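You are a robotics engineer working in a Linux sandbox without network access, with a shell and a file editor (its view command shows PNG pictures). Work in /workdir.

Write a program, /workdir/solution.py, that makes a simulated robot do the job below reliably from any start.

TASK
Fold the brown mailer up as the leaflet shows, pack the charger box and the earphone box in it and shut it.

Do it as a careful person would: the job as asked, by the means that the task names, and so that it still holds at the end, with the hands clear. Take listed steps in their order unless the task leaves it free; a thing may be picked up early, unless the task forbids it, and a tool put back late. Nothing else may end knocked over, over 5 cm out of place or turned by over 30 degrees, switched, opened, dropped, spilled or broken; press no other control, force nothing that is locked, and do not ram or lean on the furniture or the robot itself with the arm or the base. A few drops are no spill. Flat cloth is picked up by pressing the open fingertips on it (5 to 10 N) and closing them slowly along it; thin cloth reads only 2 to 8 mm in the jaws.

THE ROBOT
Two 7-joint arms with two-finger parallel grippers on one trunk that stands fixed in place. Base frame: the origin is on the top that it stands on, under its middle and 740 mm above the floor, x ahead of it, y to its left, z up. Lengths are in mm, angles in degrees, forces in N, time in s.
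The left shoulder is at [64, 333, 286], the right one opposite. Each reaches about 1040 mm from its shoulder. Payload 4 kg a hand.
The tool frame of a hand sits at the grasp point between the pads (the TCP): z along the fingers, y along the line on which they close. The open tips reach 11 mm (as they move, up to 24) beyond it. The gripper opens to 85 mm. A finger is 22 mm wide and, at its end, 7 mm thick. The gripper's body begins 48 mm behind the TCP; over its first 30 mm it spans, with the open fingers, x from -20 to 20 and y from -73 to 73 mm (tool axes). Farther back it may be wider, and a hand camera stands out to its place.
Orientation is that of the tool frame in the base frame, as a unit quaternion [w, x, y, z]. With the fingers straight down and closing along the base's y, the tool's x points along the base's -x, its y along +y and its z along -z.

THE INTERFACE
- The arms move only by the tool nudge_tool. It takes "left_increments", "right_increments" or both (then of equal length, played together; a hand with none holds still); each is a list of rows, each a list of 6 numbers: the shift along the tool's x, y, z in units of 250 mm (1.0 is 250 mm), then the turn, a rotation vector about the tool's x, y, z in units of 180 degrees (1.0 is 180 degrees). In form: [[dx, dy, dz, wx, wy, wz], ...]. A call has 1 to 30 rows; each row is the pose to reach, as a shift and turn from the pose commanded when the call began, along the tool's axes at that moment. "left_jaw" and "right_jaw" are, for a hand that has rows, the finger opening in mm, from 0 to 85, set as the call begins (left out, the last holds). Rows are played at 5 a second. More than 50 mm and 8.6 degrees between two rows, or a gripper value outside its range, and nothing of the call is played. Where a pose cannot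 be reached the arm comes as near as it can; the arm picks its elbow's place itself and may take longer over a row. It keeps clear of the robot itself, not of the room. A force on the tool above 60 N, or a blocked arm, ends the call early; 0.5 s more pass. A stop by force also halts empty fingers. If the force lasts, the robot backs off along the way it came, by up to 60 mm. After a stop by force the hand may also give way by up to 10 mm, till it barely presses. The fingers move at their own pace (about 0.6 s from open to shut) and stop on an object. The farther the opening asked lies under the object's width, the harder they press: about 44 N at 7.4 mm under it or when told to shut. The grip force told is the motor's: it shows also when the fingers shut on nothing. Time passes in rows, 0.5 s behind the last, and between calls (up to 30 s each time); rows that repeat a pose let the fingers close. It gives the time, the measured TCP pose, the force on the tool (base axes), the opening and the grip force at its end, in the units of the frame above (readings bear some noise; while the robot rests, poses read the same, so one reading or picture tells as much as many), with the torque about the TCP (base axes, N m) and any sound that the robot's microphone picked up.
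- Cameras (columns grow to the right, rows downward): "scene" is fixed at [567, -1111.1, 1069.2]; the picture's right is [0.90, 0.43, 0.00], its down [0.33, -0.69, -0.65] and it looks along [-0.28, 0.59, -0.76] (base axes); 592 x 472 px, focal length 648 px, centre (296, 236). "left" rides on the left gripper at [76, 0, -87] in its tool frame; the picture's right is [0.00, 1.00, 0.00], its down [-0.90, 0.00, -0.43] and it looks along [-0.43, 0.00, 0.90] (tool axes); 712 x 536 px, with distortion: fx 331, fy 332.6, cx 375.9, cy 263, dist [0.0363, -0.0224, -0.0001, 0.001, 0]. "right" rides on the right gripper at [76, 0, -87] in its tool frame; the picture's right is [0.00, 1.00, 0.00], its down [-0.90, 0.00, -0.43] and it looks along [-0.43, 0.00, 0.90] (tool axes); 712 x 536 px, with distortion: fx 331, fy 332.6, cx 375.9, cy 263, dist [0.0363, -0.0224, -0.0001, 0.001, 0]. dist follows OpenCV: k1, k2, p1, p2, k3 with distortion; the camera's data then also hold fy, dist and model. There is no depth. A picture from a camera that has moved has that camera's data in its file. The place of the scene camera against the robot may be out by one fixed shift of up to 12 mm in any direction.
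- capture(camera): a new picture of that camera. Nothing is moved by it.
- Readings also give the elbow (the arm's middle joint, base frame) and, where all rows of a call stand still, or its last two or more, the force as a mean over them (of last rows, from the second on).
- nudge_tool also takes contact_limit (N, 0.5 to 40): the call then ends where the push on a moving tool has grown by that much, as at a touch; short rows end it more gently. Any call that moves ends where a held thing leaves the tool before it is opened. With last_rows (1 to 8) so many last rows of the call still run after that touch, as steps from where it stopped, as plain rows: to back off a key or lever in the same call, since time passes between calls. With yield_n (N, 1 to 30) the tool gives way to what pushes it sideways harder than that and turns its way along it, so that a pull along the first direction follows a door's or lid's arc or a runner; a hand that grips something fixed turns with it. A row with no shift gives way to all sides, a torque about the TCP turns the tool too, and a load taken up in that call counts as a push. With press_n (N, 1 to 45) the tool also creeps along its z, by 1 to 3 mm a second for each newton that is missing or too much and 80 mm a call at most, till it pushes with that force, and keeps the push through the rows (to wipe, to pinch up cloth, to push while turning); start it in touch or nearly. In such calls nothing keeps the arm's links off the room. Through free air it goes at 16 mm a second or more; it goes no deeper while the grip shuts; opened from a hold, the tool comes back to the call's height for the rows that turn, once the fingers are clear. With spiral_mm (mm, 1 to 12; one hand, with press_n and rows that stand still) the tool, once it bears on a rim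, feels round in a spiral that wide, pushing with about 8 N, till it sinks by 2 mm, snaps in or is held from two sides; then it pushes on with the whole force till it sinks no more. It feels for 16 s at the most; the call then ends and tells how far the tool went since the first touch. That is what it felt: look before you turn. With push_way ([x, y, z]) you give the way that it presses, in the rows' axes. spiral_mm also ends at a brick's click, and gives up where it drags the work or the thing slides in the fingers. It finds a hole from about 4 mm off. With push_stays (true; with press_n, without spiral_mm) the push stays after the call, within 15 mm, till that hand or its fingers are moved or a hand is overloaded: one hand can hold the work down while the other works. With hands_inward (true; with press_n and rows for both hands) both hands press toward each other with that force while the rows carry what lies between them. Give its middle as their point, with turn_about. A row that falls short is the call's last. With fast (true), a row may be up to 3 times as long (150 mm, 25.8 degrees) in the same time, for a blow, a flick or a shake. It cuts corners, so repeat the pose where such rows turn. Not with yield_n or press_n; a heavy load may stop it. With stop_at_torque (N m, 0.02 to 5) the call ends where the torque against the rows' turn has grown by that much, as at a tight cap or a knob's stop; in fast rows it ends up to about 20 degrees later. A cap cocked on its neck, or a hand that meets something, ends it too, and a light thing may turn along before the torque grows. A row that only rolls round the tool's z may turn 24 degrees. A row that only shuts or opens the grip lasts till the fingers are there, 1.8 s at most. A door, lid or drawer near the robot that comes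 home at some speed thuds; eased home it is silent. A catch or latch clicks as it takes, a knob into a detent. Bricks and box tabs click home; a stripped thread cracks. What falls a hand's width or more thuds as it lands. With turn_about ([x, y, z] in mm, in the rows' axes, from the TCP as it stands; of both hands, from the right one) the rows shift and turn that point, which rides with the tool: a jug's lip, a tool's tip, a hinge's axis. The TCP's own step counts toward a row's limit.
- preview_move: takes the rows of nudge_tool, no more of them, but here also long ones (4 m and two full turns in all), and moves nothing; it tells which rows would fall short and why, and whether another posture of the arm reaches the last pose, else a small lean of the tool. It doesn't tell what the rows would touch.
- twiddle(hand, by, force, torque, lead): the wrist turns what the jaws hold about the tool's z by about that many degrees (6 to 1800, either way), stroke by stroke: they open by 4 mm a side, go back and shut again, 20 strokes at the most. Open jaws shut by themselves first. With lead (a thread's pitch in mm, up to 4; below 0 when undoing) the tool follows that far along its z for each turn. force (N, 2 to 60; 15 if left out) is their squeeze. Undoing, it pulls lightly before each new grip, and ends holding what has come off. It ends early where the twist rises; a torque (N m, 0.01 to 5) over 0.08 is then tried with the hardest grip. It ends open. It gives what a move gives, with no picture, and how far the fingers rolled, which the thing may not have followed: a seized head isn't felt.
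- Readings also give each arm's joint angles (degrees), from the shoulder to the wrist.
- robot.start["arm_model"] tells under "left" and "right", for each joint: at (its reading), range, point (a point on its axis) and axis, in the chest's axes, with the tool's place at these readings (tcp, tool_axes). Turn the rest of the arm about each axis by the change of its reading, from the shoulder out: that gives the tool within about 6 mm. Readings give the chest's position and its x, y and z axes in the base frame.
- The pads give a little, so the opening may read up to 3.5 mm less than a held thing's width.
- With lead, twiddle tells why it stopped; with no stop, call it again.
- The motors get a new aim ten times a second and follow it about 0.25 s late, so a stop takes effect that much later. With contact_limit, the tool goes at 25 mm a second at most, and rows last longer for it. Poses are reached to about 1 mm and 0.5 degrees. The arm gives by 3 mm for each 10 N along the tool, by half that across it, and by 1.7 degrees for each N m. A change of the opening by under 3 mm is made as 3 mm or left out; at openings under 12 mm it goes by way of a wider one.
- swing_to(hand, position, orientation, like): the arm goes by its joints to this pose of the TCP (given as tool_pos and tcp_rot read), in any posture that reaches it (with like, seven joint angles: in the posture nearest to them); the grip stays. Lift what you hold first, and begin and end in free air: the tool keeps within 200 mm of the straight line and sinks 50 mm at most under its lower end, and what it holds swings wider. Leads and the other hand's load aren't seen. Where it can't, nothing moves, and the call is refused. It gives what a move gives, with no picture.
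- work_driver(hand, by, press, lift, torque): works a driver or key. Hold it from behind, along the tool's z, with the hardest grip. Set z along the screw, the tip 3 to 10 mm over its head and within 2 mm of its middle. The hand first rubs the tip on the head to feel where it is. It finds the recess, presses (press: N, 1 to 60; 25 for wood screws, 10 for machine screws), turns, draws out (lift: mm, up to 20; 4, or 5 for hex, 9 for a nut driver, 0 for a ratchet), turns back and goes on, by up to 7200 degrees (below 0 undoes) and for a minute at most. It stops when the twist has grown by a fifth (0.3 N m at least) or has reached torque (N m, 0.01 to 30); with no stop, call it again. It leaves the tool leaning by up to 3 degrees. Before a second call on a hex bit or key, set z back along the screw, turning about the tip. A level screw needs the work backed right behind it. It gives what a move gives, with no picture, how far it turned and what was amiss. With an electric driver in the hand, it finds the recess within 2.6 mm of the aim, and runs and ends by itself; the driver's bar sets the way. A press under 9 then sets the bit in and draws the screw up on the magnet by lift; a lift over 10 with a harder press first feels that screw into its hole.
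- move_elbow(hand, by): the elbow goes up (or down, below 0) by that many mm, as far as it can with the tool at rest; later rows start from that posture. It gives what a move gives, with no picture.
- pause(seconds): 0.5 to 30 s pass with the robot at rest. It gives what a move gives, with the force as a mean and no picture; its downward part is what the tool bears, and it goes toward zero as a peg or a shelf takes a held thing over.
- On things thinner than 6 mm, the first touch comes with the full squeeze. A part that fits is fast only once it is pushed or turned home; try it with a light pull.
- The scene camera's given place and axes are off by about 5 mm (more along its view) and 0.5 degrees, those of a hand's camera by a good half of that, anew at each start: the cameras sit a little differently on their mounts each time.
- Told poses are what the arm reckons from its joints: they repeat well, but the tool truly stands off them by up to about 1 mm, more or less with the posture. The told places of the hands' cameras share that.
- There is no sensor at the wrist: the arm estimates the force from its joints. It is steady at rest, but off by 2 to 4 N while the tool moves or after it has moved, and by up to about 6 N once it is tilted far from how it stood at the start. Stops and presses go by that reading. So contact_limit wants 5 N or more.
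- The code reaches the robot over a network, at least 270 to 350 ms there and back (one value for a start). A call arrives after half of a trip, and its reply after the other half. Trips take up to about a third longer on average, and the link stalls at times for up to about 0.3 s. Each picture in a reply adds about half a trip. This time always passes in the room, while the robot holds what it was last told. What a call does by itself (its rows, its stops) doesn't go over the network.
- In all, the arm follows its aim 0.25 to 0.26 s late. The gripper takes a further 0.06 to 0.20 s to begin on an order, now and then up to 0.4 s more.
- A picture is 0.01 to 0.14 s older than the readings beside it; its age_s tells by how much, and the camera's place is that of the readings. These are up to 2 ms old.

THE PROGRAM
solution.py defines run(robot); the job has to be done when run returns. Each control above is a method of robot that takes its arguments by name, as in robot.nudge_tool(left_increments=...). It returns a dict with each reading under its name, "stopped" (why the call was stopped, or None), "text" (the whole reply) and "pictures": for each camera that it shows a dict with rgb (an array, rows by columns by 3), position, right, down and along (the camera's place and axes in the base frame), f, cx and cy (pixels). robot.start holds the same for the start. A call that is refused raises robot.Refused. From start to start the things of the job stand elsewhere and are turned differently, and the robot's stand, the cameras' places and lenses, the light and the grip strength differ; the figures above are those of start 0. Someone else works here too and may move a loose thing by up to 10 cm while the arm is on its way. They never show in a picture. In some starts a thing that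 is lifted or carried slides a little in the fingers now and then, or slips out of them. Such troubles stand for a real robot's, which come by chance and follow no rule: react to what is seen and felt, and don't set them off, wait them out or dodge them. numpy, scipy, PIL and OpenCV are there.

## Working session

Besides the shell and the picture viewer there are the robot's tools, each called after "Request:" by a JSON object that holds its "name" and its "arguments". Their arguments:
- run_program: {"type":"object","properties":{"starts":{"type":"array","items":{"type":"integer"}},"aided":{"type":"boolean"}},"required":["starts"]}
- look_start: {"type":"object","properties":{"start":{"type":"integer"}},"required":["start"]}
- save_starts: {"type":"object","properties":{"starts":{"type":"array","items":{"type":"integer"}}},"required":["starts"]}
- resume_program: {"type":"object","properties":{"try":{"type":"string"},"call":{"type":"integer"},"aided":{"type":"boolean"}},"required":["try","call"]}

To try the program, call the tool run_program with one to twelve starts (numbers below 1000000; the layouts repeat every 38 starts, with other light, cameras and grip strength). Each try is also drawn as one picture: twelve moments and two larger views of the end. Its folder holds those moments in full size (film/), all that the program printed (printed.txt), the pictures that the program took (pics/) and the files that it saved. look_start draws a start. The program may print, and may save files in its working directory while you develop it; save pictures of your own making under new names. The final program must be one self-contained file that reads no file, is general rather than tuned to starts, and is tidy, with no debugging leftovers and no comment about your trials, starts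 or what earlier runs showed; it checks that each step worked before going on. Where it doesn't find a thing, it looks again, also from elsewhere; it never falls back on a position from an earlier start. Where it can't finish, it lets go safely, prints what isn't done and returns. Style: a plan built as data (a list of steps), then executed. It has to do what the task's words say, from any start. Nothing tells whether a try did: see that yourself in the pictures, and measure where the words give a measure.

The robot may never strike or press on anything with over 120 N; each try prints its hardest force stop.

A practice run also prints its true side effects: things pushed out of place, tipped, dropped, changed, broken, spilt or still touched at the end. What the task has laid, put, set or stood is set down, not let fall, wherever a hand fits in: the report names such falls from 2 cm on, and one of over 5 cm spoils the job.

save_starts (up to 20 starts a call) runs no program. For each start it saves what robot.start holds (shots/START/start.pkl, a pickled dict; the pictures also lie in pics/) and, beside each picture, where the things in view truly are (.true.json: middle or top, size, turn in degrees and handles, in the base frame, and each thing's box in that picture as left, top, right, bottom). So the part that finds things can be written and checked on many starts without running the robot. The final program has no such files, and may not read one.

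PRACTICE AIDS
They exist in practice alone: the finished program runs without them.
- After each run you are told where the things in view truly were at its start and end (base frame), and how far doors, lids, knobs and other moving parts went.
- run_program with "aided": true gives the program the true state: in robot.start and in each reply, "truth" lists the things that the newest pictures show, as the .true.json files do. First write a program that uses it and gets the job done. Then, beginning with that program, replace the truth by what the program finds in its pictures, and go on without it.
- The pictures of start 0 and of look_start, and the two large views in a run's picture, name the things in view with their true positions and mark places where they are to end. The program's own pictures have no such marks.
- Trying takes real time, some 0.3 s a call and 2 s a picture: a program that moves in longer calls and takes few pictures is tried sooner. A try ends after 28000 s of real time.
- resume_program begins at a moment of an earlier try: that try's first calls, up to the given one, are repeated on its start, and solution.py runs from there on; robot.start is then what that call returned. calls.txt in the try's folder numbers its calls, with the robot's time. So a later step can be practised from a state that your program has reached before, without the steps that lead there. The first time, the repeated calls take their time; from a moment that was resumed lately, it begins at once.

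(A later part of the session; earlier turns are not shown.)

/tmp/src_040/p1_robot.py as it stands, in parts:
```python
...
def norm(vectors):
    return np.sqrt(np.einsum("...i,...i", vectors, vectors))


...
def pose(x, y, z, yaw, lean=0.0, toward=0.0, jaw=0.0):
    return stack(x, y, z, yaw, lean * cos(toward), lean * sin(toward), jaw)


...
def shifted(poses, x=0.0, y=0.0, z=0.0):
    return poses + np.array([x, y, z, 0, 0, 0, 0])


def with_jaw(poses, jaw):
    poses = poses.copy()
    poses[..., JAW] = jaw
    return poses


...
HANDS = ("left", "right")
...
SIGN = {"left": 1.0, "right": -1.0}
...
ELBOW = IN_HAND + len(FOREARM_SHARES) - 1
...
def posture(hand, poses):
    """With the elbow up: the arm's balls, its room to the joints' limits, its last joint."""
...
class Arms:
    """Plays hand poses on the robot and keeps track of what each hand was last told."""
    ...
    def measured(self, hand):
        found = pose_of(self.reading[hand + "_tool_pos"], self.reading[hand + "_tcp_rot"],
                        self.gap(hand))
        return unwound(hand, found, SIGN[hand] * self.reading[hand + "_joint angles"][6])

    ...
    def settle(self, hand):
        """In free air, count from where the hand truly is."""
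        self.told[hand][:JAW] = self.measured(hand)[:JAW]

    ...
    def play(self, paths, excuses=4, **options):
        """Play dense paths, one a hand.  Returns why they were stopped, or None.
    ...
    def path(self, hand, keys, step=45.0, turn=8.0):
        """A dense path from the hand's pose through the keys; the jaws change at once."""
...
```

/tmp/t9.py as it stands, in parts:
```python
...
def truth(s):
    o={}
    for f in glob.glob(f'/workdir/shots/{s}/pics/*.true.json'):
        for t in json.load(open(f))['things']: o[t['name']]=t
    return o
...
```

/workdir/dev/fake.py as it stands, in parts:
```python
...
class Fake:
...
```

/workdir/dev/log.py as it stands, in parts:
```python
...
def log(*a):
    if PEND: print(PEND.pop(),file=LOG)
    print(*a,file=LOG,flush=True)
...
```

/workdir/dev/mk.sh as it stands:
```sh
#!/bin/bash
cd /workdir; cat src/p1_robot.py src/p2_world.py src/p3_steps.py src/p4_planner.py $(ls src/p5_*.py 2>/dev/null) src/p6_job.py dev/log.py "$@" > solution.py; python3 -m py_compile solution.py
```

View /tmp/v.png

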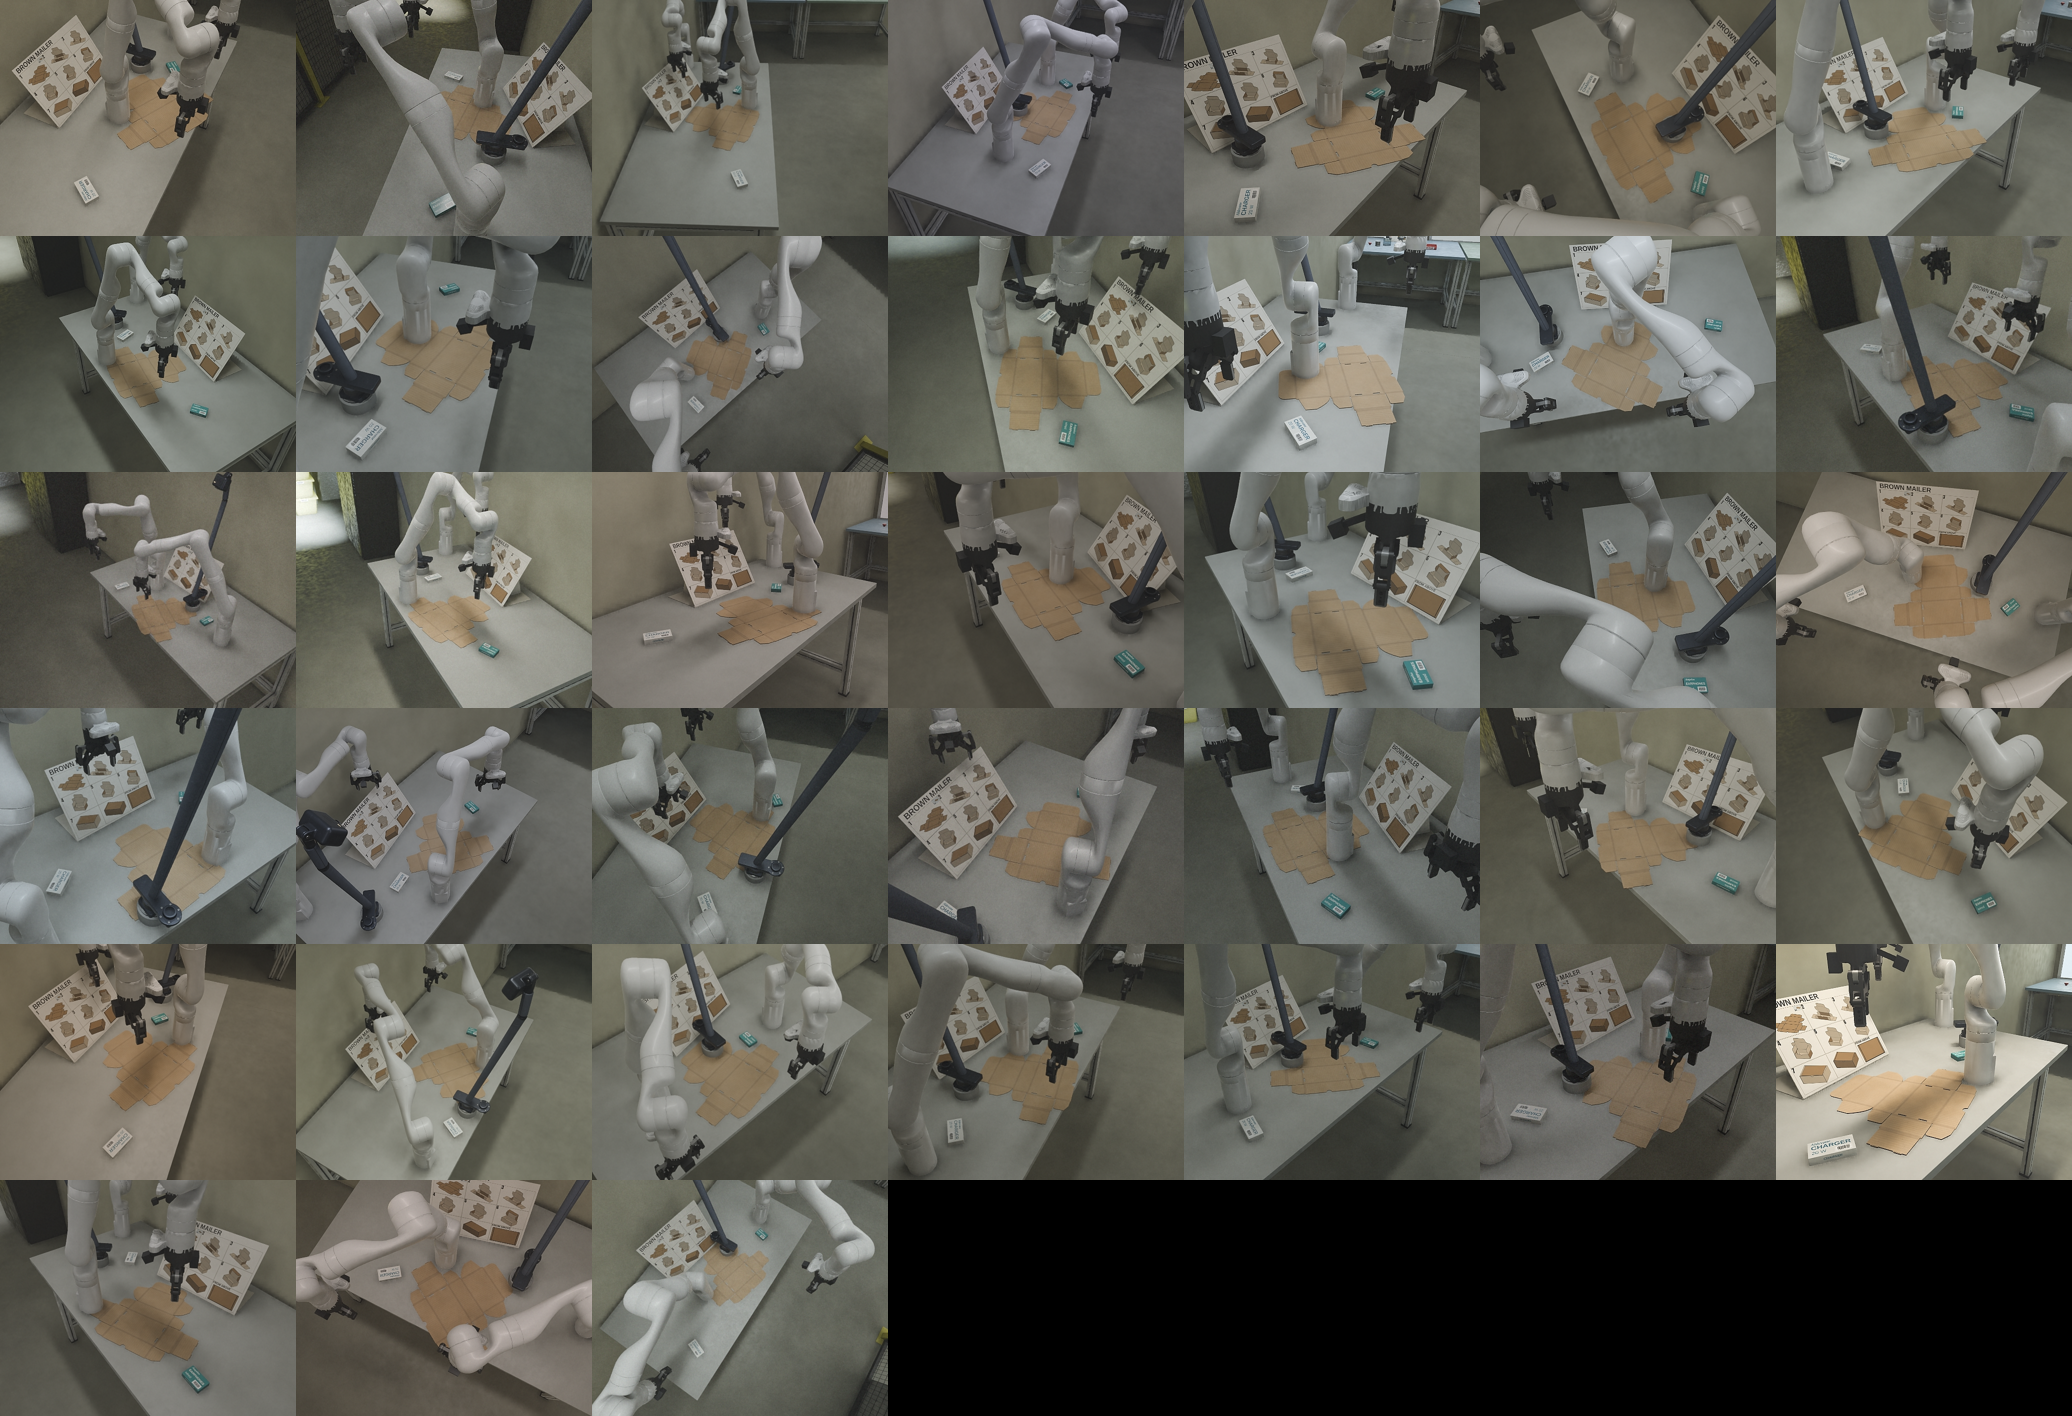

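```bash
cd /workdir; cat > /tmp/t18.py <<'E'
exec(open('/workdir/dev/fake.py').read())
for k in range(38):
    r=Fake(k); a=Arms(r); o='%2d'%k
    for h in HANDS:
        b,room,tw=posture(h,a.told[h])
        o+=' | %s room%4d de%4d q7 %4d/%4d'%(np.round(a.told[h][:6]).astype(int),room,norm(b[ELBOW]-r.start[h+'_elbow']),tw,SIGN[h]*r.start[h+'_joint angles'][6])
    p=r.start['pictures']['scene']
    print(o,p['rgb'].shape[:2],int(p['f']),r.start['pictures']['left']['rgb'].shape[:2],int(r.start['pictures']['left']['f']))
print(r.start.keys(), p.keys())
E
python3 /tmp/t18.py
```

```text
 0 | [ 376  -14  217 -180    0    0] room  55 de   2 q7  132/ 134 | [ 401 -483  269 -180    0    0] room  21 de  48 q7  155/ 145 (472, 592) 648 (536, 712) 331
 1 | [ 537  -79  278 -180    0    0] room  19 de  28 q7  139/ 135 | [ 437 -452  263 -180    0    0] room  11 de  64 q7  162/ 148 (472, 592) 461 (536, 712) 331
 2 | [423 437 229 180   0   0] room   9 de  42 q7 -163/-153 | [370  70 222 180   0   0] room  63 de   2 q7 -127/-128 (472, 592) 648 (536, 712) 331
 3 | [ 429  166  227 -180    0    0] room  20 de  90 q7  156/ 139 | [ 439 -136  227  180    0    0] room  25 de  79 q7 -153/-138 (472, 592) 648 (536, 712) 331
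 4 | [ 65 802 273 180   0   0] room  72 de  35 q7  -90/ -82 | [451  89 266 180   0   0] room  54 de   3 q7 -133/-134 (472, 592) 578 (536, 712) 331
 5 | [ 534   96  231 -180    0    0] room  24 de  72 q7  153/ 141 | [ 485 -365  224 -180    0    0] room  -8 de 109 q7  175/ 153 (472, 592) 523 (536, 712) 331
 6 | [432 329 235 180   0   0] room -14 de 158 q7  179/-148 | [376  -7 304 180   0   0] room  53 de   3 q7 -134/-135 (472, 592) 648 (536, 712) 331
 7 | [ 376  -24  237 -180    0    0] room  57 de   0 q7  131/ 133 | [ 429 -618  258 -180    0    0] room  41 de  20 q7  142/ 136 (472, 592) 648 (536, 712) 331
 8 | [393 510 264 180   0   0] room  27 de  27 q7 -151/-145 | [376  22 211 180   0   0] room  57 de  10 q7 -131/-131 (472, 592) 598 (536, 712) 331
 9 | [ 375   31  256 -180    0    0] room  50 de  14 q7  136/ 135 | [ 469 -490  219 -180    0    0] room  17 de  90 q7  158/ 139 (472, 592) 325 (536, 712) 331
10 | [ 539  -65  278 -180    0    0] room  26 de   5 q7  140/ 140 | [ 418 -468  299 -180    0    0] room  16 de  69 q7  159/ 144 (472, 592) 475 (536, 712) 331
11 | [ 376  -11  218 -180    0    0] room  55 de  57 q7  132/ 122 | [  65 -801  251 -180    0    0] room  79 de  26 q7   90/  84 (472, 592) 582 (536, 712) 331
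12 | [448 475 262 180   0   0] room  15 de  48 q7 -159/-148 | [376  22 317 180   0   0] room  56 de   2 q7 -131/-132 (472, 592) 481 (536, 712) 331
13 | [414 492 277 180   0   0] room  21 de  58 q7 -155/-143 | [376   2 213 180   0   0] room  54 de   9 q7 -133/-132 (472, 592) 489 (536, 712) 331
14 | [ 372  -58  231 -180    0    0] room  61 de  10 q7  128/ 132 | [ 457 -484  309 -180    0    0] room  17 de  80 q7  158/ 142 (472, 592) 648 (536, 712) 331
15 | [ 374  -38  305 -180    0    0] room  59 de   9 q7  130/ 133 | [ 495 -546  243 -180    0    0] room  24 de  76 q7  153/ 138 (472, 592) 648 (536, 712) 331
16 | [464 591 218 180   0   0] room  34 de  47 q7 -147/-136 | [375  22 287 180   0   0] room  57 de   6 q7 -131/-131 (472, 592) 648 (536, 712) 331
17 | [ 451  -89  246 -180    0    0] room  55 de   1 q7  133/ 134 | [ 172 -661  294 -180    0    0] room  75 de   7 q7  108/ 106 (472, 592) 563 (536, 712) 331
18 | [ 454  -75  318 -180    0    0] room  37 de  65 q7  134/ 123 | [ 445 -598  289 -180    0    0] room  36 de  49 q7  145/ 135 (472, 592) 568 (536, 712) 331
19 | [ 543  -31  275 -180    0    0] room  40 de  22 q7  143/ 140 | [ 452 -602  228 -180    0    0] room  36 de  40 q7  145/ 136 (472, 592) 492 (536, 712) 331
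20 | [ 452  -80  264 -180    0    0] room  54 de  51 q7  133/ 125 | [ 429 -612  246 -180    0    0] room  40 de  26 q7  142/ 136 (472, 592) 454 (536, 712) 331
21 | [ 372  -54  311 -180    0    0] room  55 de   2 q7  129/ 130 | [ 471 -539  277 -180    0    0] room  25 de  68 q7  153/ 139 (472, 592) 582 (536, 712) 331
22 | [ 543  -28  276 -180    0    0] room  39 de  17 q7  143/ 141 | [ 454 -627  274 -180    0    0] room  40 de  42 q7  143/ 134 (472, 592) 648 (536, 712) 331
23 | [ 374  -47  239 -180    0    0] room  60 de  46 q7  129/ 122 | [ 445 -483  291 -180    0    0] room  17 de  82 q7  158/ 141 (472, 592) 454 (536, 712) 331
24 | [ 543  -36  275 -180    0    0] room  40 de  16 q7  142/ 141 | [ 411 -607  254 -180    0    0] room  42 de  23 q7  141/ 136 (472, 592) 531 (536, 712) 331
25 | [ 65 802 274 180   0   0] room  72 de  48 q7  -90/ -80 | [371  65 238 180   0   0] room  62 de   4 q7 -128/-128 (472, 592) 572 (536, 712) 331
26 | [ 543  -17  279 -180    0    0] room  38 de  21 q7  144/ 141 | [ 422 -475  299 -180    0    0] room  17 de  61 q7  158/ 145 (472, 592) 488 (536, 712) 331
27 | [ 454  -74  319 -180    0    0] room  37 de  79 q7  134/ 121 | [ 493 -525  257 -180    0    0] room  21 de  68 q7  155/ 141 (472, 592) 461 (536, 712) 331
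28 | [360 513 313 180   0   0] room  32 de  11 q7 -148/-145 | [373  44 223 180   0   0] room  59 de   7 q7 -130/-129 (472, 592) 471 (536, 712) 331
29 | [ 541  -52  292 -180    0    0] room  25 de   0 q7  141/ 142 | [ 502 -530  226 -180    0    0] room  21 de  84 q7  155/ 138 (472, 592) 648 (536, 712) 331
30 | [ 457   52  241 -180    0    0] room  37 de  47 q7  145/ 137 | [ 446 -447  217 -180    0    0] room  10 de  69 q7  163/ 148 (472, 592) 648 (536, 712) 331
31 | [446 607 232 180   0   0] room  38 de  30 q7 -144/-137 | [375  32 222 180   0   0] room  58 de  15 q7 -131/-129 (472, 592) 648 (536, 712) 331
32 | [ 455  298  214 -180    0    0] room  -8 de 151 q7  175/ 146 | [ 430 -163  316  180    0    0] room  21 de  74 q7 -155/-143 (472, 592) 648 (536, 712) 331
33 | [427 619 265 180   0   0] room  42 de  26 q7 -141/-135 | [371  59 227 180   0   0] room  61 de   1 q7 -128/-129 (472, 592) 589 (536, 712) 331
34 | [395 606 270 180   0   0] room  44 de  11 q7 -140/-137 | [376   1 273 180   0   0] room  54 de   6 q7 -133/-133 (472, 592) 613 (536, 712) 331
35 | [ 375  -33  230 -180    0    0] room  58 de  30 q7  130/ 126 | [ 405 -503  259 -180    0    0] room  24 de  52 q7  153/ 142 (472, 592) 498 (536, 712) 331
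36 | [ 452  -83  289 -180    0    0] room  46 de  13 q7  133/ 137 | [ 484 -517  248 -180    0    0] room  20 de  75 q7  156/ 140 (472, 592) 648 (536, 712) 331
37 | [ 542  -32  290 -180    0    0] room  35 de  24 q7  143/ 139 | [ 207 -781  263 -180    0    0] room  75 de  32 q7  107/ 100 (472, 592) 355 (536, 712) 331
dict_keys(['stopped', 'text', 'time_s', 'left_tool_pos', 'left_tcp_rot', 'left_contact_force', 'left_torque', 'left_finger_gap', 'left_grasp_force', 'left_joint angles', 'left_elbow', 'right_tool_pos', 'right_tcp_rot', 'right_contact_force', 'right_torque', 'right_finger_gap', 'right_grasp_force', 'right_joint angles', 'right_elbow', 'chest position', 'chest axes', 'pictures', 'arm_model']) dict_keys(['position', 'right', 'down', 'along', 'f', 'cx', 'cy', 'age_s', 'rgb'])
```

```bash
cd /workdir; cat > dev/a5.py <<'E'
import pickle
def run(robot):
    a=Arms(robot); data=[]; truth={}
    def keep(r):
        for t in r.get('truth') or []: truth[t['name']]=t
        for cam,p in r['pictures'].items(): data.append((cam,p,{k:v for k,v in a.reading.items() if k not in('pictures','truth')}))
    keep(robot.start)
    for keys in ([None,(330,170,400,-90,0,0)],[(360,170,470,0,25,180)]):
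        paths={}
        for h in HANDS:
            s=SIGN[h]
            paths[h]=a.path(h,[with_jaw(shifted(a.told[h],z=330-a.told[h][Z]),85) if k is None else pose(k[0],k[1]*s,k[2],k[3]*s,k[4],k[5],85) for k in keys])
        st=a.play(paths)
        log(st,[norm((a.measured(h)-paths[h][-1])[:4]) for h in HANDS],[norm(posture(h,a.measured(h))[0][ELBOW]-a.reading[h+'_elbow']) for h in HANDS],a.reading['time_s'])
        for h in HANDS: a.settle(h)
        for cam in ('scene','left','right'): keep(robot.capture(camera=cam))
    pickle.dump((data,truth),open('data.pkl','wb'))
E
dev/mk.sh dev/a5.py
```

```text
(no output)
```

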